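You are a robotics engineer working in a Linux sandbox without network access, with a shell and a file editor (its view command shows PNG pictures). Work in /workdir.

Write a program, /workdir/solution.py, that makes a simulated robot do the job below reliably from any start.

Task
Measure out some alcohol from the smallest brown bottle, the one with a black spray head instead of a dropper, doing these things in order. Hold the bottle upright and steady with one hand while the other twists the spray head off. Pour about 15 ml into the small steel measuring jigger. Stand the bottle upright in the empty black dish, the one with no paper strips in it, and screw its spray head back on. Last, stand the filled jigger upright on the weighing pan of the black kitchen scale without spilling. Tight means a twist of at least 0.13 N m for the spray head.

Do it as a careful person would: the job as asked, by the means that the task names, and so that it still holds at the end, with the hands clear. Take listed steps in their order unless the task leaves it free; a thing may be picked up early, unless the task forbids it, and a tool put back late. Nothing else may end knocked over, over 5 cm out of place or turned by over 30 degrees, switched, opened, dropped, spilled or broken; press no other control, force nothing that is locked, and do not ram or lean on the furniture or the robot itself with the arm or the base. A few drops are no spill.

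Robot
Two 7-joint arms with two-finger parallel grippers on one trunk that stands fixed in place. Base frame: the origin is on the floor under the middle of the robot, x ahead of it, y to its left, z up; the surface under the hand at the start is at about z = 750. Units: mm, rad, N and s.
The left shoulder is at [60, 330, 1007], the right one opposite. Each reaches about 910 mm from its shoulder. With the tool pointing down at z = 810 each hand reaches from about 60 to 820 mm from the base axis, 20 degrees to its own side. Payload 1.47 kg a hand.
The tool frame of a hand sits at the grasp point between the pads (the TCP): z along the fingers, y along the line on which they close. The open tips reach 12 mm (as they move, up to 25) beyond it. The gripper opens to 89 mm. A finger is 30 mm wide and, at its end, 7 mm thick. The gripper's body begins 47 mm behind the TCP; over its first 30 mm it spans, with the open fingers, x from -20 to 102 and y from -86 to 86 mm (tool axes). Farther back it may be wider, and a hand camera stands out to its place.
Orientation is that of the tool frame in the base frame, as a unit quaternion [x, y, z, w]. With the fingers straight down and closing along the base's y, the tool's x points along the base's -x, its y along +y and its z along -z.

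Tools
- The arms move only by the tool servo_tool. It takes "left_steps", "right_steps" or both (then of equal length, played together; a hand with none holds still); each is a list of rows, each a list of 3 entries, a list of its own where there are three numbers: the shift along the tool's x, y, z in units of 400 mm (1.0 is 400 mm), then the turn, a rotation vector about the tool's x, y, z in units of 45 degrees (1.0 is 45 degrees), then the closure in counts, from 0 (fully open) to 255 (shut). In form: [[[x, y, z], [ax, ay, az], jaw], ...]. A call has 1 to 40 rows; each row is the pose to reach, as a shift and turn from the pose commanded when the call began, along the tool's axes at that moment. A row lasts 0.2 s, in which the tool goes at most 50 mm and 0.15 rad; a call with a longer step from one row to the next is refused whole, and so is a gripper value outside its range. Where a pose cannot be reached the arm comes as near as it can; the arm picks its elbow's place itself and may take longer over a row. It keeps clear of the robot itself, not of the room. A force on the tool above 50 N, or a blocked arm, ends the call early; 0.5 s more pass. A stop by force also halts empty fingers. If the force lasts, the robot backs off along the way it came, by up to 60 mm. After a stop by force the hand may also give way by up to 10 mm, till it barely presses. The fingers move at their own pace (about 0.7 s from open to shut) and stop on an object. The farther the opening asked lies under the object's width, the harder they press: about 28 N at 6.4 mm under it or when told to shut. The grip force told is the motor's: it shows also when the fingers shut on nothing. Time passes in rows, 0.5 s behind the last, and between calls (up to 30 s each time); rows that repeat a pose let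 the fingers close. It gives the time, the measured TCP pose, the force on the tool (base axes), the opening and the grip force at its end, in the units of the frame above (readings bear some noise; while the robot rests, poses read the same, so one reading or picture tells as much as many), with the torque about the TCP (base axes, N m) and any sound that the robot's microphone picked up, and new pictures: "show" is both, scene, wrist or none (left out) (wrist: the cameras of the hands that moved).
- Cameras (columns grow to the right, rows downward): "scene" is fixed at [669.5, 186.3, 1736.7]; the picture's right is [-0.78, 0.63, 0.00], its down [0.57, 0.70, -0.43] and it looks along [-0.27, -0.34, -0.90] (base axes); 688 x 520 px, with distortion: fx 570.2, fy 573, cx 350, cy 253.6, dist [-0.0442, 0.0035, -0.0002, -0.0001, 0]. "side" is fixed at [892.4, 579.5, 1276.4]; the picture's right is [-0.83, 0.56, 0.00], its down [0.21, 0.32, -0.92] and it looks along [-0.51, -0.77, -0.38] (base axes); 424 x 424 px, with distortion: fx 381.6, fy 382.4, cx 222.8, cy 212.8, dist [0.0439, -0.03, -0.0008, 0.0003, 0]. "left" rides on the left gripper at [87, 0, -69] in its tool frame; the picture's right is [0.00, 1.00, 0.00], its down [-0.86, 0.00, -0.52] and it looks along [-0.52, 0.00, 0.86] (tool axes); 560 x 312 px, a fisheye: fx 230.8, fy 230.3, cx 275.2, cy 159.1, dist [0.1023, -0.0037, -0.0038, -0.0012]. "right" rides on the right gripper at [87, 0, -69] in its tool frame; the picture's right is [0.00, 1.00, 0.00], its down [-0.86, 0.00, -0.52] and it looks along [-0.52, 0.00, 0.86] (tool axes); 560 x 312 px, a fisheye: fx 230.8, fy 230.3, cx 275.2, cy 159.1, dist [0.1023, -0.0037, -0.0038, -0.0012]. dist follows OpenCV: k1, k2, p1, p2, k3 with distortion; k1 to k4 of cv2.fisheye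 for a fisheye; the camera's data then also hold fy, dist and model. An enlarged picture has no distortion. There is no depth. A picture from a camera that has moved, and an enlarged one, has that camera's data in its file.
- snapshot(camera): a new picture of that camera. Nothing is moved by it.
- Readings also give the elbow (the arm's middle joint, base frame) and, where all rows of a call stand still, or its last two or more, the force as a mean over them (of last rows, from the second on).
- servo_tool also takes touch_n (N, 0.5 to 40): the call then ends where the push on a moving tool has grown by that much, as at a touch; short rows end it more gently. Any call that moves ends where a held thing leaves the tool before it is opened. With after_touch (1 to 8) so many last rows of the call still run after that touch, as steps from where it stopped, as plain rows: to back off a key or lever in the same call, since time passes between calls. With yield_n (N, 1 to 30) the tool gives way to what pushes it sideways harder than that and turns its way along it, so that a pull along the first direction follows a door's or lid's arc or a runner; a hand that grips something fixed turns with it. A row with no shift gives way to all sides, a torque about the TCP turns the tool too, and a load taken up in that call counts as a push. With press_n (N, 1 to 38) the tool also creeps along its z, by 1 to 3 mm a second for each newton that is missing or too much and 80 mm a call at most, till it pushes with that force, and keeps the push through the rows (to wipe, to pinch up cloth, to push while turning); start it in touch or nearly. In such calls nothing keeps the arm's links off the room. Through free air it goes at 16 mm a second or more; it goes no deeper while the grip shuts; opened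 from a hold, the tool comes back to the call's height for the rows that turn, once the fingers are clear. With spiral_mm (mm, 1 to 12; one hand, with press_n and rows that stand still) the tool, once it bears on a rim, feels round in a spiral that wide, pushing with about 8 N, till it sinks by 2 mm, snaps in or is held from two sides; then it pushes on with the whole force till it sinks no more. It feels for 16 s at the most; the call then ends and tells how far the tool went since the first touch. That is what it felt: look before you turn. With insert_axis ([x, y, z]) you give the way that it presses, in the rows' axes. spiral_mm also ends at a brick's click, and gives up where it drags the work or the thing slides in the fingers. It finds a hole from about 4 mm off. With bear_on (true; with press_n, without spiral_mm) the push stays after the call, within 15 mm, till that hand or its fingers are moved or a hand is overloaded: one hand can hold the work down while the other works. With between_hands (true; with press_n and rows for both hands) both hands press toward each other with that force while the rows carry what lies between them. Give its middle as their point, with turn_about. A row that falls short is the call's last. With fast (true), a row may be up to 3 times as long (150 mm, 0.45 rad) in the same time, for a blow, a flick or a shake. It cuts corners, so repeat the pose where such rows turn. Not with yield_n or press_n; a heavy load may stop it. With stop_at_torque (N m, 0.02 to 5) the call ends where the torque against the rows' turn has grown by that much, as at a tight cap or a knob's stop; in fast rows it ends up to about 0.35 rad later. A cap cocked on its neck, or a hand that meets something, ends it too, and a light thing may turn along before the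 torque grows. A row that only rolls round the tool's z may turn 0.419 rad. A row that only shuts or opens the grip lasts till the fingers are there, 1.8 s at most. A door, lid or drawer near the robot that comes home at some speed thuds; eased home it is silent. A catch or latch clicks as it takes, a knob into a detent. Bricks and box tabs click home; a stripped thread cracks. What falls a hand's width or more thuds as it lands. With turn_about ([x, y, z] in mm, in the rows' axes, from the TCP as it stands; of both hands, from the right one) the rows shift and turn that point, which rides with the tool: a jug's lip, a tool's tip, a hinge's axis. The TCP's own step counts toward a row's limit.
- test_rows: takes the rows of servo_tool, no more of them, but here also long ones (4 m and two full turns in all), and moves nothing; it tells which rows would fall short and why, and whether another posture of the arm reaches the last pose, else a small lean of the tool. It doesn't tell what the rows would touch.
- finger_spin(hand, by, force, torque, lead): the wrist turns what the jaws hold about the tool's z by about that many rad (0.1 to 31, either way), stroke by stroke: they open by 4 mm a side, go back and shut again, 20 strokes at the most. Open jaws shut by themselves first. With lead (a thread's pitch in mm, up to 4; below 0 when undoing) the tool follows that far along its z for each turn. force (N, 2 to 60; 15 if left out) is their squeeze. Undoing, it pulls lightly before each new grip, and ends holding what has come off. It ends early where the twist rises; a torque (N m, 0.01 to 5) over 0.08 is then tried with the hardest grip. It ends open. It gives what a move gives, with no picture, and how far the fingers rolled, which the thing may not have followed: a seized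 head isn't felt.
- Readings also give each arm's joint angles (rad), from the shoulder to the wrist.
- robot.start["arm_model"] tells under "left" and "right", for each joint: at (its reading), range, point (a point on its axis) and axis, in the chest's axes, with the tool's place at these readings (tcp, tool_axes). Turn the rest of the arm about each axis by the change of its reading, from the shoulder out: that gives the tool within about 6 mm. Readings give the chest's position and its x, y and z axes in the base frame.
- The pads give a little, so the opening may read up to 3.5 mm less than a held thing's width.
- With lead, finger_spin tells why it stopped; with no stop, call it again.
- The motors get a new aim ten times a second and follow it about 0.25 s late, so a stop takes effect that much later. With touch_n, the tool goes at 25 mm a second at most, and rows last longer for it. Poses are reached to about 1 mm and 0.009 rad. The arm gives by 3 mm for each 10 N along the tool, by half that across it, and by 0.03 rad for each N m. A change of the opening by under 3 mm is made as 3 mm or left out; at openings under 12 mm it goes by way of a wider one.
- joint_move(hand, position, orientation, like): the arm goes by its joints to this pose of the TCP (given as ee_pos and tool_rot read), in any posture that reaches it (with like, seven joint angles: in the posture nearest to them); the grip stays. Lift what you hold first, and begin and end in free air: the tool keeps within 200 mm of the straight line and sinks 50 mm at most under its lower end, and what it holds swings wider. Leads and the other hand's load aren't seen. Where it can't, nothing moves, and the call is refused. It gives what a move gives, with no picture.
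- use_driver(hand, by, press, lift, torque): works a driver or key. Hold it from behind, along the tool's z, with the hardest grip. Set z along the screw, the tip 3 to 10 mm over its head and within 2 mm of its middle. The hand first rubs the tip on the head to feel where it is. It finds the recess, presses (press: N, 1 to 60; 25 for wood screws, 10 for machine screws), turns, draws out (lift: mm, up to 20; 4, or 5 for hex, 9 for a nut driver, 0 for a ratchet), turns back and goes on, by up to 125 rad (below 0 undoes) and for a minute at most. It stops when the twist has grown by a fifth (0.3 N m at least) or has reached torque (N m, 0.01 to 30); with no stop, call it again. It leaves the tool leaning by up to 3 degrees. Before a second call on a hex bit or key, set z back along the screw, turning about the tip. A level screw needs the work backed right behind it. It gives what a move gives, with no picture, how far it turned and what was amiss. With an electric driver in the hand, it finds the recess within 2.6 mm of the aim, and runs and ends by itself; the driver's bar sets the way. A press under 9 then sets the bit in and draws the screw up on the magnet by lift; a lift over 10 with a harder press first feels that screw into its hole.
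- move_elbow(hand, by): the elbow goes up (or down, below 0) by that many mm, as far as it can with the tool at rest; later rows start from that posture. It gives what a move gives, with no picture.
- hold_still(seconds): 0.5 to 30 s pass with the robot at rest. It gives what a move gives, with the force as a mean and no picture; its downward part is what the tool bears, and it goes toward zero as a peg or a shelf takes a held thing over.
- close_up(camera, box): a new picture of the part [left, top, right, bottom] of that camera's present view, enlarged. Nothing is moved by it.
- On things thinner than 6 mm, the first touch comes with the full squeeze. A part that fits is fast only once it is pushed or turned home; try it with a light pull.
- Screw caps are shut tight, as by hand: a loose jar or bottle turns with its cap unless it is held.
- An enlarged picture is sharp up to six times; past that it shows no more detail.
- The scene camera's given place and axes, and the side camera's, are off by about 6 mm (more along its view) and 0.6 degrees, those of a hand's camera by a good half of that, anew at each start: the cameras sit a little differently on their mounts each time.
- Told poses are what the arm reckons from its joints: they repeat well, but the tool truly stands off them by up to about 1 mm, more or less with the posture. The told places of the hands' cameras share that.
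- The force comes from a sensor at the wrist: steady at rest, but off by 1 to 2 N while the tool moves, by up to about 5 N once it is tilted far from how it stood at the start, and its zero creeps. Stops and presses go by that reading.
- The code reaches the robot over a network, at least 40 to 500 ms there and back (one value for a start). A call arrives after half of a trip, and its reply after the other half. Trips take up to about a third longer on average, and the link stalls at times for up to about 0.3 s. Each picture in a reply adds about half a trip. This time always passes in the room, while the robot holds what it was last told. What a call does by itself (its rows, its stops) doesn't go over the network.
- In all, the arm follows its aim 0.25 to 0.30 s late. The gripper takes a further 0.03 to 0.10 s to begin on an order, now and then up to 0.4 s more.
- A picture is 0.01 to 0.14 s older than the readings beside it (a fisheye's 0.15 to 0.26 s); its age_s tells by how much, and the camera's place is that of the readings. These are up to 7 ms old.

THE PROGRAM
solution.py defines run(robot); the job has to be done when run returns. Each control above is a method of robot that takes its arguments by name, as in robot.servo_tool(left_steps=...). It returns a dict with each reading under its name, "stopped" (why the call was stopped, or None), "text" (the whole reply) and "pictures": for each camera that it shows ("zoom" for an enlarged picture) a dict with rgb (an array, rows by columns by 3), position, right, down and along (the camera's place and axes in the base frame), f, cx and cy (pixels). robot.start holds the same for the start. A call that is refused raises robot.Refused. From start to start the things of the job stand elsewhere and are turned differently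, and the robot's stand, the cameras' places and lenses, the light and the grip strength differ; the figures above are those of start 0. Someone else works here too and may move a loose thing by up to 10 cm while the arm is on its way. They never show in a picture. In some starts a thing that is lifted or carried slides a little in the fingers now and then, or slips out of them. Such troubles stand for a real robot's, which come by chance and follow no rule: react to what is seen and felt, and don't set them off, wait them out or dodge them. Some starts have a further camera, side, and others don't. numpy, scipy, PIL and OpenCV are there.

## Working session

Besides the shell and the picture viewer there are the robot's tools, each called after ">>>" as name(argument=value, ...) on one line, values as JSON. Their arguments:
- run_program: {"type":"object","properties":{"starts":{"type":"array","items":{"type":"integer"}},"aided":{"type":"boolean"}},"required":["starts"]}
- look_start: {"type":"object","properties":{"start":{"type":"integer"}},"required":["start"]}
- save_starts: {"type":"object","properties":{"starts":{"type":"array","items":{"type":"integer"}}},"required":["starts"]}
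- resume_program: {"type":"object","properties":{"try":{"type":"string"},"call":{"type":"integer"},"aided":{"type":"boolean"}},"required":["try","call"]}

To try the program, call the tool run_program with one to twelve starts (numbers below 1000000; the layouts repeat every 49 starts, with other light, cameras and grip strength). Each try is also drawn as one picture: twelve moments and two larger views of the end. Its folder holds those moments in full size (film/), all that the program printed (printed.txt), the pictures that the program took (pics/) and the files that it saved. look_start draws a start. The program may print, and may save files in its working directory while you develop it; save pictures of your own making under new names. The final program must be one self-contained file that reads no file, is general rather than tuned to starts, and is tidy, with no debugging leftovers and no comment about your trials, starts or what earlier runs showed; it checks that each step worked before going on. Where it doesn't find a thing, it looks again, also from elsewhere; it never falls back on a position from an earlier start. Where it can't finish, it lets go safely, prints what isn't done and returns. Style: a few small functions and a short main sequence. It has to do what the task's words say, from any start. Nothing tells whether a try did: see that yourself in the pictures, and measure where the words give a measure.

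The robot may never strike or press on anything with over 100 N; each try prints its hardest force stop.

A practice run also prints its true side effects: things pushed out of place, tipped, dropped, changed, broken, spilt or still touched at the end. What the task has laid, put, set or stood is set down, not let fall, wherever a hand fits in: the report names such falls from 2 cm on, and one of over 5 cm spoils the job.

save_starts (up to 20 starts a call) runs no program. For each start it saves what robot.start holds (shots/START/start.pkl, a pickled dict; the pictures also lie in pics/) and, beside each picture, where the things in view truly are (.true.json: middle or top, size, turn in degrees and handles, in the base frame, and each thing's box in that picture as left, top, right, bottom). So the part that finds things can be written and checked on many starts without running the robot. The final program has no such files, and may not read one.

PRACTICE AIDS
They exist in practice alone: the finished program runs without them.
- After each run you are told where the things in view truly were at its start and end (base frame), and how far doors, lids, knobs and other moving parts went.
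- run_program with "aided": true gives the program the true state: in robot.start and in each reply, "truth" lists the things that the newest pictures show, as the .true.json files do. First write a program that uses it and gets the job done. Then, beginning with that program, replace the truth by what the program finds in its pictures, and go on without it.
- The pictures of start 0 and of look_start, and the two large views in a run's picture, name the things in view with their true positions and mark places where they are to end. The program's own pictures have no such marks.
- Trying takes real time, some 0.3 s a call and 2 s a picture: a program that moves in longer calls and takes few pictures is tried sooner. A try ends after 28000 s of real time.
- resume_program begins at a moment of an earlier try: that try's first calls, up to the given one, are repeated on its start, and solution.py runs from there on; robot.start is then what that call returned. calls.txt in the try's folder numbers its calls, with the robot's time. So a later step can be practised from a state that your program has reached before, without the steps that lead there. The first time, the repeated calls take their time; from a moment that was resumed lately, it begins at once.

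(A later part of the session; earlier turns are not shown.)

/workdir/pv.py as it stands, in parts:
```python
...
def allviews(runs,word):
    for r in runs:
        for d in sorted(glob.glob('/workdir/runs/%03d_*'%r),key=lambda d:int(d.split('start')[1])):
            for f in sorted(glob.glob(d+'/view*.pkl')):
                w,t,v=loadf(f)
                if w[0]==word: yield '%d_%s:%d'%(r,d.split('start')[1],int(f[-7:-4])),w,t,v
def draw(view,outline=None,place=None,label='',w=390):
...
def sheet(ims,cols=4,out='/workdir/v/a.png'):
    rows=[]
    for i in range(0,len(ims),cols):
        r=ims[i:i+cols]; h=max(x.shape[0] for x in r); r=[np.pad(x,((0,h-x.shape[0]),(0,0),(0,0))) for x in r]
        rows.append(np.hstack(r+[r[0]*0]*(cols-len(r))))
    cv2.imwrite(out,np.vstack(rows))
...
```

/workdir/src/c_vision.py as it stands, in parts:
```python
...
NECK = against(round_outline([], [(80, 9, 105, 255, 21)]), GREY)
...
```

```bash
cd /workdir && cat src/f_job.py src/z_dev.py
```

```text
# ---------------------------------------------------------------- taking and setting down

PROBES = [np.array([*(far * pointing(turn, 0)), 0]) for far, count in ((0, 1), (3.5, 6), (7, 9))
          for turn in np.arange(count) * 360 / count]


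def put_paths(scene, arm, grip, onto):
    """Trial paths that set a held thing down, and their costs."""
    place = scene.stand(onto)
    heading, cost = scatter(arm.bearing(place), 90, 1)
    keys = [grasp(grip, place, heading, CARRY), *approach(grip, place, heading)[::-1]]
    if isinstance(onto, str):
        keys.insert(0, viewpoint(grip, place, heading))
    return keys, cost + scene.clutter(place, heading) / 2


def plan_grasp(scene, grip, place, arms, onward):
    """Cost, arm, heading and posture of the grasp that best suits the paths which onward(arm) gives."""
    plans, half_turns = [], np.random.default_rng(2).integers(-2, 3, 2000)
    for arm in arms:
        middle, spread = {'fallen': (place[3] + 180 * half_turns, 35),
                          'raise': (place[3] + 360 * (half_turns // 2), 3)}.get(grip.split()[0], (arm.bearing(place), 60))
        heading, cost = scatter(middle, spread, 3)
        keys, more = onward(arm)
        cost, best, angles = arm.plan([*approach(grip, place, heading), grasp(grip, place, heading, CARRY), *keys],
                                      scene.obstacles(GRIP[grip].thing), cost + more + scene.clutter(place, heading))
        plans.append((cost, arm, heading[best], angles))
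    note('plan', grip, place, [(c, a.side, h) for c, a, h, _ in plans])
    return min(plans, key=lambda plan: plan[0], default=(np.inf, None, 0, None))


def take(scene, grip, arms, onward):
    """Grasp a thing, looking at it on the way in. Gives the arm that holds it, or None if it has to be tried anew."""
    kind = GRIP[grip].thing
    planned = scene.places[kind]
    cost, arm, heading, angles = plan_grasp(scene, grip, planned, arms, onward)
    if np.isinf(cost):
        raise Unreachable(f'cannot reach the {kind}')
    high, near, _ = approach(grip, planned, heading)
    scene.other(arm).park()
    if not arm.enter(high, angles):
        return None
    seen = scene.sight(arm, kind)
    if seen:
        arm.move(near)
        seen = scene.sight(arm, kind)
    place = scene.places[kind]
    turned = (place[3] - planned[3] + 180) % 360 - 180
    if seen and distance(place, planned) < 25 and abs(turned) < 15:
        arm.grip(GRIP[grip].opening)
        arm.move(grasp(grip, place, heading + turned, 20, 60), grasp(grip, place, heading + turned), step=20)
        arm.grip(0)
        if arm.holds(grip):
            return arm
        arm.grip(90)
        arm.move(near, step=20)
    arm.move(high)
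    if not seen:
        scene.search(arm, kind, place)


def bring(scene, arm, kind, target, paths):
    """Carry a thing to the start of the best of paths(), and look at the target; gives that path's heading."""
    for _ in range(3):
        keys, extra = paths()
        cost, best, _ = arm.plan([key[:400] for key in keys], scene.obstacles(kind), extra[:400], free=False)
        note('bring', kind, cost, keys[0][best])
        if np.isinf(cost):
            raise Failed(f'no way to bring the {kind} where it should go')
        arm.move(keys[0][best], step=25, turn=5)
        if not isinstance(target, str) or scene.sight(arm, target):
            return keys[0][best, 3]
        scene.search(arm, target, scene.places[target])
    raise Failed(f'cannot keep the {target} in sight')


def lower(arm, grip, place, heading, *keys):
    """Lower the held thing till it bears; gives how far above its due place that is. It may have slid in the hand."""
    if not arm.move(*keys, grasp(grip, place, heading, -15), step=2, touch_n=3):
        raise Failed(f'the {GRIP[grip].thing} did not come to bear')
    return arm.pose()[2] - grasp(grip, place, heading)[2]


def thread_tube(arm, grip, place, heading):
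    """Lower the dip tube into the neck, till the collar bears. Its tip is bent aside, so it may take a few tries."""
    up = 100
    for offset in PROBES:
        arm.move(grasp(grip, place + offset, heading, up + 12), step=15)
        up = lower(arm, grip, place, heading, grasp(grip, place + offset, heading, 50), grasp(grip, place, heading, 30))
        if up < 45:
            return up
        arm.shift(UP * 12)
    raise Failed('the dip tube does not go into the bottle')


def set_down(scene, arm, grip, onto):
    """Bring the held thing to where it is to go and stand it there."""
    kind = GRIP[grip].thing
    heading = bring(scene, arm, kind, onto, lambda: put_paths(scene, arm, grip, onto))
    place = scene.stand(onto)
    arm.move(grasp(grip, place, heading, CARRY), step=25)
    if grip == 'head':
        thread_tube(arm, grip, place, heading)
    else:
        arm.move(grasp(grip, place, heading, 45), step=15)
        if lower(arm, grip, place, heading) > 6:
            lower(arm, grip, place, heading)
        scene.places[kind] = place
    return place


def let_go(scene, arm, grip, place):
    """Open the hand and draw back; tells whether the thing is then seen where it was put."""
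    high, near, _ = approach(grip, place, arm.pose()[3])
    arm.grip(GRIP[grip].opening)
    arm.move(near, step=20)
    arm.grip(90)
    seen = grip == 'head' or scene.sight(arm, grip)
    arm.move(high)
    return seen


def draw_back(arm):
    """Open the hand and get it clear of what may be next to it."""
    pose = arm.pose()
    arm.grip(60)
    arm.move(pose + [*(30 * UP - 70 * pointing(*pose[3:])), 0, 0], [*pose[:2], TABLE + 260, *pose[3:]], step=20)
    arm.grip(90)


def carry(scene, kind, onto):
    """Take a thing and stand it elsewhere. One that has fallen is raised on the way, or first fetched nearer."""
    def take_for(grip, held, target):
        return take(scene, grip, scene.arms, lambda arm: put_paths(scene, arm, held, target)), held, target

    for _ in range(8):
        try:
            arm, held, target = take_for(kind if kind in scene.places else 'raise ' + kind, kind, onto)
        except Unreachable:
            if kind in scene.places:
                raise
            arm, held, target = take_for('fallen ' + kind, 'fallen ' + kind, scene.free_spots('fallen ' + kind)[0])
        if not arm:
            continue
        for form in (kind, 'fallen ' + kind):
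            scene.places.pop(form, None)
        try:
            arm.shift(UP * CARRY, step=8)
            place = set_down(scene, arm, held, target)
        except Slipped:
            draw_back(arm)
            scene.search(arm, held, arm.pose())
            continue
        if not let_go(scene, arm, held, place):
            scene.search(arm, held, place)
        elif held == kind:
            return arm
    raise Failed(f'could not carry the {kind}')


# ---------------------------------------------------------------- the steps of the job

def twist_path(place, heading):
    return [grasp('twist', place, heading + turn, up) for turn, up in ((0, 150), (STROKE, 0), (-STROKE, 0), (0, 150))]


def holders(scene, *places):
    """The hands that may hold the bottle at these places, because the other hand reaches its head."""
    return [scene.other(arm) for arm in scene.arms
            if all(np.isfinite(arm.plan(twist_path(place, scatter(arm.bearing(place), 180, 4, 200)[0]))[0])
                   for place in places)]


def pour_paths(scene, arm):
    """Trial paths that pour into the jigger and go on to the dish, and their costs."""
    jigger = scene.places['jigger']
    heading, cost = scatter(arm.bearing(jigger), 60, 5)
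    keys, more = put_paths(scene, arm, 'bottle', 'dish')
    tilts = [pouring(jigger, heading, tilt) for tilt in (0, 45, 75, 105, 75, 45, 0)]
    return [viewpoint('bottle', jigger, heading), *tilts, *keys], cost + more


def lay_out(scene):
    """Bring the jigger and the shut bottle to where both hands can work on them."""
    def carry_bottle():
        spots = scene.free_spots('bottle')
        costs = [plan_grasp(scene, 'bottle', spot, holders(scene, spot, scene.stand('dish')),
                            lambda arm: pour_paths(scene, arm))[0] + 0.15 * rank for rank, spot in enumerate(spots)]
        carry(scene, 'bottle', spots[np.argmin(costs)])

    try:
        carry(scene, 'jigger', scene.free_spots('jigger')[0])
    except Unreachable:  # the bottle may be in the way
        carry_bottle()
        carry(scene, 'jigger', scene.free_spots('jigger')[0])
    else:
        carry_bottle()


def hold_bottle(scene, arms):
    for _ in range(4):
        if 'bottle' not in scene.places:
            raise Failed('the bottle has fallen over')
        holder = take(scene, 'bottle', arms, lambda arm: pour_paths(scene, arm))
        if holder:
            return holder
    raise Failed('could not take hold of the bottle')


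def grip_head(twister, place, heading, up):
    """Grip the spray head from above where it sits on the bottle; tells whether it is there."""
    twister.grip(40)
    twister.move(grasp('twist', place, heading, 40), step=15)
    twister.move(grasp('twist', place, heading, up), step=4, touch_n=8)
    twister.grip(0)
    return twister.holds('twist')


def roll(twister, place, heading, up, **feel):
    """Turn the hand about its own axis, wherever that has settled, to this heading and height."""
    return twister.move(grasp('twist', [*twister.pose()[:2], place[2]], heading, up), **feel)


def next_stroke(twister, place, heading, up):
    twister.grip(32)
    roll(twister, place, heading, up)
    twister.grip(0)
    if not twister.holds('twist'):
        raise Failed('lost the grip on the spray head')


def unscrew(scene, holder):
    """Twist the spray head till it gives to a light pull, lift it out and wait with it at the side."""
    twister, heading, place = scene.other(holder), holder.pose()[3], scene.places['bottle']
    twister.travel(*twist_path(place, heading))
    if not grip_head(twister, place, heading - STROKE, 0):
        raise Failed('missed the spray head')
    for stroke in range(1, 13):
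        try:
            roll(twister, place, heading + STROKE, 0.7 * stroke)
            if stroke > 4:
                before = twister.pose()[2]
                twister.shift(UP * 12, step=1.5, touch_n=3)
                if twister.pose()[2] > before + 4:
                    twister.move(grasp('twist', place, heading, 30), grasp('twist', place, heading, 150), step=10)
                    break
            next_stroke(twister, place, heading - STROKE, 0.7 * stroke)
        except Slipped:
            if not grip_head(twister, place, heading - STROKE, 4):
                draw_back(twister)
                break
    else:
        raise Failed('the spray head does not come off')
    twister.park()


def has_slid(holder):
    """Tells whether the open bottle's neck is seen lower in the hand than it should be."""
    due, tcp = grasp('bottle', np.zeros(3), 0), holder.read('ee_pos')
    turn = frame(due) @ holder.tool().T
    view = holder.zoom(tcp + (70 * UP - due[:3]) @ turn, 35)
    view.eye, view.axes = due[:3] + turn @ (view.eye - tcp), view.axes @ turn.T
    score, foot = fit(NECK, view, -18 * UP, [0, 2, 22], [1, 0.3])
    note('slid', score, foot, pictures=[view])
    return score > 0.5 and foot[2] < -6


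def pour(scene, holder):
    """Tilt the bottle little by little over the jigger, till the level in it is right.

    Tells whether it did; it does not begin if the bottle has slid in the hand or the jigger is gone.
    """
    heading = bring(scene, holder, 'bottle', 'jigger', lambda: pour_paths(scene, holder))
    holder.move(pouring(scene.places['jigger'] + [*(25 * UP - 35 * pointing(heading, 0)), 0], heading, 45), step=25, turn=5)
    if has_slid(holder) or not scene.sight(holder, 'jigger'):
        holder.move(viewpoint('bottle', scene.places['jigger'], heading), step=25, turn=5)
        return False
    jigger = scene.places['jigger']
    for tilt in np.arange(59, 112, 1.5):
        holder.move(pouring(jigger, heading, tilt), step=15, turn=2)
        volume = measure(holder.zoom(jigger[:3] + UP * 75, 36), jigger)
        note('pour', tilt, volume)
        if volume > 12:
            break
    holder.move(*(pouring(jigger, heading, back) for back in (tilt - 8, 60, 45, 0)))
    return True


def decant(scene, holder):
    """Pour from the open bottle and stand it in the dish. One that slides in the hand is stood and taken anew."""
    poured = False
    for _ in range(4):
        spot = scene.places.pop('bottle')
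        try:
            holder.shift(UP * CARRY, step=8)
            poured = poured or pour(scene, holder)
            place = set_down(scene, holder, 'bottle', 'dish' if poured else spot)
            if poured:
                return
            let_go(scene, holder, 'bottle', place)
        except Slipped:
            draw_back(holder)
            scene.search(holder, 'bottle', holder.pose())
        hold_bottle(scene, [holder])
    raise Failed('the bottle does not stay in the hand')


def find_neck(holder, place):
    view = holder.zoom(place[:3] + UP * 80, 25)
    score, seen = fit(NECK, view, place, [10, 10, 0, 0], [1, 0.3])
    note('neck', 'bottle', score, seen, place, pictures=[view])
    return seen if score > 0.4 else place


def seat_collar(twister, place, heading):
    """Feel round the neck's rim; tells whether the collar sank onto the thread."""
    for offset in PROBES[1:7:2]:
        rim = twister.pose()[2]
        twister.stay(press_n=5, spiral_mm=3)
        if twister.pose()[2] < max(rim - 5, grasp('twist', place, heading, 5)[2]):
            return True
        twister.shift(UP * 8)
        twister.move(grasp('twist', place + offset, heading, 22), step=5)
        lower(twister, 'twist', place + offset, heading)
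    return False


def tighten(twister, place, heading):
    """Screw the seated head on; tells whether it got tight."""
    turned = 0
    for _ in range(12):
        up = twister.pose()[2] - grasp('twist', place, heading)[2]
        tight = roll(twister, place, heading - STROKE, up - 0.5, turn=4, stop_at_torque=0.3)
        turned += heading + STROKE - twister.pose(heading)[3]
        note('turned', turned, tight)
        if tight and turned > 200:
            return True
        if tight:  # too soon, so it is cocked and has to be backed off
            next_stroke(twister, place, heading - STROKE, 1.5)
            roll(twister, place, heading + STROKE, 1.5)
        else:
            next_stroke(twister, place, heading + STROKE, 1.5)
    return False


def fetch_head(scene, holder, place):
    """Leave the bottle for a while, pick up the fallen spray head and put it on the neck."""
    twister, poses = scene.other(holder), approach('bottle', place, holder.pose()[3])
    let_go(scene, holder, 'bottle', place)
    holder.park()
    scene.places['bottle'] = place
    scene.search(twister, 'head', (place[:2] + twister.home[:2]) / 2)
    carry(scene, 'head', place)
    twister.park()
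    holder.travel(*poses)
    holder.move(poses[1])


def close_bottle(scene, holder):
    """Screw the spray head back on the bottle and leave that standing."""
    twister, heading, place = scene.other(holder), holder.pose()[3], scene.places['bottle']
    for _ in range(4):
        holder.grip(54)  # lets the bottle settle upright
        holder.move(grasp('bottle', place, heading), step=15)
        holder.grip(0)
        if not holder.holds('bottle'):
            raise Failed('lost hold of the bottle')
        twister.travel(*twist_path(place, heading))
        held = tight = False
        with suppress(Slipped):
            if twister.loaded():
                place = find_neck(holder, place)
                held = thread_tube(twister, 'twist', place, heading + STROKE) < 15 and twister.holds('twist')
        held = held or grip_head(twister, place, heading + STROKE, 3)
        with suppress(Slipped):
            tight = held and seat_collar(twister, place, heading + STROKE) and tighten(twister, place, heading)
        twister.grip(45)
        twister.move(grasp('twist', place, twister.pose()[3], 150))
        twister.grip(90)
        twister.park()
        if tight:
            note('in dish', let_go(scene, holder, 'bottle', place))
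            return
        if not held:
            fetch_head(scene, holder, place)
    raise Failed('the spray head does not get tight')


def weigh(scene):
    """Stand the jigger on the scale, and check what is in it."""
    arm = carry(scene, 'jigger', 'scale')
    jigger = scene.places['jigger']
    volume = measure(arm.zoom(jigger[:3] + UP * 75, 36), jigger)
    note('final', volume)
    if abs(volume - 15) > 3.5:
        raise Failed(f'the jigger holds about {volume:.0f} ml')


def give_up(scene, arm):
    """Set down what the hand holds, if it can be on a free spot, and get clear."""
    for grip in ('bottle', 'jigger'):
        with suppress(Failed):
            if arm.holds(grip) and arm.pose()[2] > TABLE + 70:
                arm.shift(UP * 40)
                set_down(scene, arm, grip, scene.free_spots(grip)[0])
    with suppress(Failed):
        if arm.loaded():
            arm.shift(UP * (TABLE - arm.pose()[2]), step=4, touch_n=3)
    with suppress(Failed):
        draw_back(arm)
        arm.park()


def run(robot):
    scene = Scene(robot)
    undone = ['twisting the spray head off', 'pouring and standing the bottle in the dish', 'screwing the spray head on',
              'standing 15 ml on the scale']
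    try:
        scene.survey()
        lay_out(scene)
        holder = hold_bottle(scene, holders(scene, scene.places['bottle'], scene.stand('dish')))
        for step in (unscrew, decant, close_bottle):
            step(scene, holder)
            undone.pop(0)
        weigh(scene)
        for arm in scene.arms:
            arm.park()
    except Failed as reason:
        note('FAILED', str(reason))
        print(f'Not done: {"; ".join(undone)} ({reason}).')
        for arm in sorted(scene.arms, key=lambda arm: -arm.pose()[2]):
            give_up(scene, arm)


# ---------------------------------------------------------------- development only
np.set_printoptions(precision=1, suppress=True, linewidth=200)
LOG = open('log.txt', 'w', buffering=1)
TRUE, SAVED = {}, []
SHORT = {'spray bottle': 'bottle', 'jigger': 'jigger', 'empty dish': 'dish', 'kitchen scale': 'scale', 'spray head': 'head'}


def tidy(x):
    if isinstance(x, (list, tuple)):
        return '(' + ' '.join(tidy(y) for y in x) + ')'
    return f'{x:.2f}' if isinstance(x, (float, np.floating)) else str(x)


def note(*words, pictures=()):
    import pickle
    kind = next((w.split()[-1] for w in words if isinstance(w, str) and w.split()[-1] in TRUE), None)
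    if pictures:
        SAVED.append(0)
        pickle.dump((words, dict(TRUE), [(v.picture, v.eye - v.picture['position']) for v in pictures]), open(f'view{len(SAVED):03d}.pkl', 'wb'))
    if words[0] not in ('look', 'lookout'):
        print('#', *map(tidy, words), *(['| true', TRUE[kind]] if kind else []), *([f'v{len(SAVED)}'] if pictures else []), file=LOG)


class Spy:
    def __init__(self, robot):
        self.robot, self.start, self.Refused, self.count = robot, robot.start, robot.Refused, 0
        self.truth(robot.start)

    def truth(self, reply):
        out = ''
        for t in reply.get('truth', []):
            if t['name'] in SHORT:
                now = [int(v) for v in (*t['centre'][:2], t['foot_top_z'][0], t.get('tilt', 0), t.get('yaw', 0))]
                if TRUE.get(SHORT[t['name']]) != now:
                    out += f" {SHORT[t['name']]}{now}"
                TRUE[SHORT[t['name']]] = now
        return out

    def __getattr__(self, name):
        def call(**k):
            r = getattr(self.robot, name)(**k)
            self.count += 1
            side = k.get('hand') or k.get('camera') or ('left' if 'left_steps' in k else 'right')
            if name in ('snapshot', 'close_up'):
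                print(self.count, r.get('t'), side[0], name[:5], self.truth(r), file=LOG)
            else:
                g = lambda key: np.array(r[f'{side}_{key}'])
                R = Rotation.from_quat(g('tool_rot')).as_matrix()
                angles = np.degrees([np.arctan2(R[0, 1], -R[1, 1]), np.arctan2(-R[2, 2], R[2, 0])])
                odd = [key[:60] for key in r if key not in self.start and 'mean' not in key and 'allow' not in key and 'stopped in' not in key and key != 'truth']
                print(self.count, r['t'], side[0], name[:5], np.r_[g('ee_pos'), angles], 'F', g('ft_force'), 'Tz', g('wrist_torque')[2], 'w', g('opening'),
                      'q', g('joint angles'), (r['stopped'] or '')[:70], *odd, self.truth(r), file=LOG)
            return r
        return call


job = run


def run(robot):
    try:
        job(Spy(robot))
    except Failed as error:
        print('FAILED', error)
        note('FAILED', str(error))
    if 'scale' in TRUE:
        import pickle
        first = robot.start['pictures']['scene']
        row, column = View(first).project(np.array([TRUE['scale'][0] - 40, TRUE['scale'][1], 770.]))
        box = np.clip([column - 65, row - 65, column + 65, row + 65], 0, [first['rgb'].shape[1], first['rgb'].shape[0]] * 2)
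        cv2.imwrite('display.png', robot.close_up(camera='scene', box=box.astype(int).tolist())['pictures']['zoom']['rgb'][..., ::-1])
```

```bash
cd /workdir; cat pv.py; cat ev.py; cat lg.py; cat exp.sh; cat y_exp.txt src/y_exp.txt 2>/dev/null; ls runs | tail -30
```

```text
"""saved views: load(run,n); python pv.py 30_0 v1 v2 ... -> v/a.png"""
import glob,pickle,sys,os
exec(''.join(open(f).read() for f in sorted(glob.glob('/workdir/src/[a-f]_*.py'))))
def note(*a,**k): pass
np.set_printoptions(precision=2,suppress=True,linewidth=200)
def rundir(r): return glob.glob('/workdir/runs/%03d_start%s'%(int(r.split('_')[0]),r.split('_')[1]))[0]
def loadf(f):
    w,t,p=pickle.load(open(f,'rb')); return w,t,[View(a,b) for a,b in p]
def load(r,n): return loadf(rundir(r)+'/view%03d.pkl'%n)
def allviews(runs,word):
    for r in runs:
        for d in sorted(glob.glob('/workdir/runs/%03d_*'%r),key=lambda d:int(d.split('start')[1])):
            for f in sorted(glob.glob(d+'/view*.pkl')):
                w,t,v=loadf(f)
                if w[0]==word: yield '%d_%s:%d'%(r,d.split('start')[1],int(f[-7:-4])),w,t,v
def draw(view,outline=None,place=None,label='',w=390):
    im=np.ascontiguousarray(view.picture['rgb'][:,:,::-1]); s=w/im.shape[1]; im=cv2.resize(im,None,fx=s,fy=s,interpolation=cv2.INTER_AREA)
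    if outline is not None:
        class Tap:
            eye=view.eye; pts=[]
            def contrast(self,p,*a): self.pts.append(p[0]); return np.zeros(p.shape[:2])
        outline(Tap(),place[None],1)
        for r,c in zip(*view.project(np.vstack(Tap.pts))): cv2.circle(im,(int((c+.5)*s),int((r+.5)*s)),1,(0,255,0),-1)
    cv2.putText(im,label,(4,14),0,0.45,(255,255,0),1); return im
def sheet(ims,cols=4,out='/workdir/v/a.png'):
    rows=[]
    for i in range(0,len(ims),cols):
        r=ims[i:i+cols]; h=max(x.shape[0] for x in r); r=[np.pad(x,((0,h-x.shape[0]),(0,0),(0,0))) for x in r]
        rows.append(np.hstack(r+[r[0]*0]*(cols-len(r))))
    cv2.imwrite(out,np.vstack(rows))
if __name__=='__main__':
    ims=[]
    for a in sys.argv[1:]:
        if '_' in a: r=a; continue
        w,t,vs=load(r,int(a))
        for v in vs:
            o=(SHAPE[w[1]].fine,w[3]) if w[0]=='fine' else (NECK,w[3]) if w[0]=='neck' else (None,None)
            ims.append(draw(v,*o,f'{r}:{a} '+' '.join(x if isinstance(x,str) else f'{x:.2f}' for x in w[:3] if not isinstance(x,(np.ndarray,tuple)))))
    sheet(ims)
"""events of a run: python ev.py 44 ; also sheets the displays to v/d.png"""
import sys,re,glob,cv2,numpy as np
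ims=[]
for d in sorted(glob.glob('/workdir/runs/%03d_*'%int(sys.argv[1])),key=lambda d:int(d.split('start')[1])):
    L=open(d+'/log.txt').read().splitlines(); ev=[]; n=0; pours=[]; turned=''
    for l in L:
        if l[0]!='#':
            n=l.split()[0]
            if 'held thing left' in l: ev.append(f'{n}:LOSS')
            if 'heard' in l: ev.append(f'{n}:heard')
            if 'stopped in' in l and re.search('50 N|block|short',l): ev.append(f'{n}:'+l.split('stopped in')[1][:50])
        elif l.startswith('# pour'): pours.append(l.split()[2:])
        elif l.startswith('# turned'): turned=l.split()[2]
        elif l.startswith('# slid'):
            z=float(l.split(']')[0].split()[-1]); ev.append(f'slid({l.split()[2]},{z})')
        elif l.startswith(('# final','# FAILED')): ev.append(l[2:].split('|')[0])
        elif l.startswith('# rough') and int(n)>24: ev.append(f'{n}:search '+l.split('(')[0].split('|')[0][8:].strip())
    print(d.split('start')[1],'|',' '.join(ev),'| pour',pours[-1][0] if pours else '',[round(float(p[1]),1) for p in pours[-4:]],'turned',turned)
    im=cv2.imread(d+'/display.png')
    if im is not None:
        im=cv2.resize(im,(250,250),interpolation=cv2.INTER_AREA); cv2.putText(im,d.split('start')[1],(4,20),0,0.7,(255,255,0),2); ims.append(im)
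if ims:
    ims+=[ims[0]*0]*(-len(ims)%6); cv2.imwrite('/workdir/v/d.png',np.vstack([np.hstack(ims[i:i+6]) for i in range(0,len(ims),6)]))
import sys,re,glob
d=sorted(glob.glob('/workdir/runs/%03d_*'%int(sys.argv[1].split('_')[0])+(('t'+sys.argv[1].split('_')[1]) if '_' in sys.argv[1] else '')))[0]
a,b=(int(sys.argv[2]),int(sys.argv[3])) if len(sys.argv)>3 else (0,9999)
n=0
for l in open(d+'/log.txt'):
    if l[0]!='#': n=int(l.split()[0])
    if not a<=n<=b: continue
    l=l.rstrip()
    if 'None' in l[:12] and '[' not in l: continue
    if 'q' not in sys.argv: l=re.sub(r' q \[.*?\]','',l)
    l=re.sub(r'stopped in row \d+ \(\w+ hand\): (.{0,22})[^\[]*?(  |$)',r'STOP \1 ',l)
    print(re.sub(r' +',' ',l).replace('[ ','[').replace(', ',',').replace('servo ',''))
cd /workdir; cat src/[a-y]_*.py src/y_exp.txt body.py src/z_dev.py > solution.py
def resumed(robot, _, run_dir):
    import pickle
    old = pickle.load(open('/workdir/shots/%s/start.pkl' % run_dir.split('start')[1], 'rb'))
    now, robot.start = robot.start, old
    scene = Scene(robot)
    for a in scene.arms:
        a.readings.update(now); a.jaw = 255 if a.read('gripper_force') > 5 else float(np.clip(255 * (1 - a.read('opening') / 88.8), 0, 255))
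    import glob
    seen = []
    for f in sorted(glob.glob('/workdir/runs/%s/view*.pkl' % run_dir)):
        w, t, p = pickle.load(open(f, 'rb'))
        if w[0] == 'lookout':
            seen += [View(a, b) for a, b in p]
        if w[0] == 'fine' and w[2] > 0.4: scene.places[w[1]] = w[3]
    scene.chart(seen[:4])
    return scene
033_start9
034_start4
035_start6
036_start2
037_start2
038_start2
039_start2
040_start2
041_start1
042_start10
042_start11
042_start12
042_start13
042_start14
042_start15
042_start16
042_start7
042_start8
042_start9
043_start11
044_start11
044_start12
044_start13
044_start17
044_start18
044_start19
044_start20
044_start7
044_start8
044_start9
```

```bash
cd /workdir && grep -h "# neck" runs/04[0-4]*/log.txt 2>/dev/null | head -50; grep -H "# neck" runs/*/log.txt | wc -l; ls runs/044_start12 | head -20
```

```text
# neck bottle 0.92 [ 447.2 -122.9  755.     0. ] [ 444.6 -123.6  755.     0. ] | true [449, -123, 755, 0, -54] v50
# neck bottle 0.72 [297.9  15.  755.    0. ] [297.6  15.  755.    0. ] | true [299, 16, 755, 0, -23] v47
# neck bottle 0.92 [ 374.9 -124.5  755.     0. ] [ 375.6 -124.8  755.     0. ] | true [375, -124, 755, 0, -61] v48
# neck bottle 0.88 [336.3 -74.4 755.    0. ] [336.  -74.4 755.    0. ] | true [337, -74, 755, 0, -44] v48
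# neck bottle 0.92 [ 278.9 -244.2  755.     0. ] [ 279.6 -244.2  755.     0. ] | true [278, -245, 755, 0, -123] v48
# neck bottle 0.52 [274.7 -86.7 755.    0. ] [273. -96. 755.   0.] | true [272, -97, 755, 0, -122] v46
# neck bottle 0.79 [ 317.  -254.1  755.     0. ] [ 318.  -253.8  755.     0. ] | true [318, -256, 755, 0, -133] v51
# neck bottle 0.85 [ 364.8 -168.8  755.     0. ] [ 364.8 -169.8  755.     0. ] | true [365, -169, 755, 0, -126] v45
# neck bottle 0.64 [ 262.5 -188.1  755.     0. ] [ 253.2 -187.8  755.     0. ] | true [252, -188, 755, 0, -128] v62
# neck bottle 0.85 [ 408.3 -264.3  755.     0. ] [ 408. -264.  755.    0.] | true [408, -265, 755, 0, -95] v50
# neck bottle 0.90 [335.3 -86.4 755.    0. ] [333.  -86.4 755.    0. ] | true [337, -87, 755, 0, -85] v47
# neck bottle 0.67 [ 323.8 -230.6  755.     0. ] [ 323.4 -231.6  755.     0. ] | true [322, -231, 755, 0, -59] v48
21
calls.txt
display.png
film
film.png
log.txt
pics
printed.txt
solution.py
view001.pkl
view002.pkl
view003.pkl
view004.pkl
view005.pkl
view006.pkl
view007.pkl
view008.pkl
view009.pkl
view010.pkl
view011.pkl
view012.pkl
```

```bash
cd /workdir && cat > t17.py <<'E'
from pv import *
ims=[]
for name,w,t,v in allviews([42,44],'neck'):
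    ims.append(draw(v[0],NECK,w[3],name+' %.2f'%w[2]))
    print(name,w[2],w[3]-w[4],t['bottle'],w[3])
sheet(ims)
E
python t17.py
```

```text
42_10:50 0.9239816492626125 [2.6 0.7 0.  0. ] [449, -123, 755, 0, -54] [ 447.2 -122.9  755.     0. ]
42_14:47 0.7199085411121625 [0.3 0.  0.  0. ] [299, 16, 755, 0, -23] [297.9  15.  755.    0. ]
42_15:48 0.9226669503814393 [-0.7  0.3  0.   0. ] [375, -124, 755, 0, -61] [ 374.9 -124.5  755.     0. ]
42_16:48 0.8765508338748134 [0.3 0.  0.  0. ] [337, -74, 755, 0, -44] [336.3 -74.4 755.    0. ]
44_8:47 0.8960687466574635 [2.3 0.  0.  0. ] [337, -87, 755, 0, -85] [335.3 -86.4 755.    0. ]
44_9:48 0.6679628513768325 [0.4 1.  0.  0. ] [322, -231, 755, 0, -59] [ 323.8 -230.6  755.     0. ]
44_11:48 0.9213905035195631 [-0.7  0.   0.   0. ] [278, -245, 755, 0, -123] [ 278.9 -244.2  755.     0. ]
44_12:46 0.5192509600688622 [1.7 9.3 0.  0. ] [272, -97, 755, 0, -122] [274.7 -86.7 755.    0. ]
44_13:51 0.7884575320339602 [-1.  -0.3  0.   0. ] [318, -256, 755, 0, -133] [ 317.  -254.1  755.     0. ]
44_18:45 0.847312558077932 [0. 1. 0. 0.] [365, -169, 755, 0, -126] [ 364.8 -168.8  755.     0. ]
44_19:62 0.6384253537616755 [ 9.3 -0.3  0.   0. ] [252, -188, 755, 0, -128] [ 262.5 -188.1  755.     0. ]
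44_20:50 0.8530701715749568 [ 0.3 -0.3  0.   0. ] [408, -265, 755, 0, -95] [ 408.3 -264.3  755.     0. ]
```

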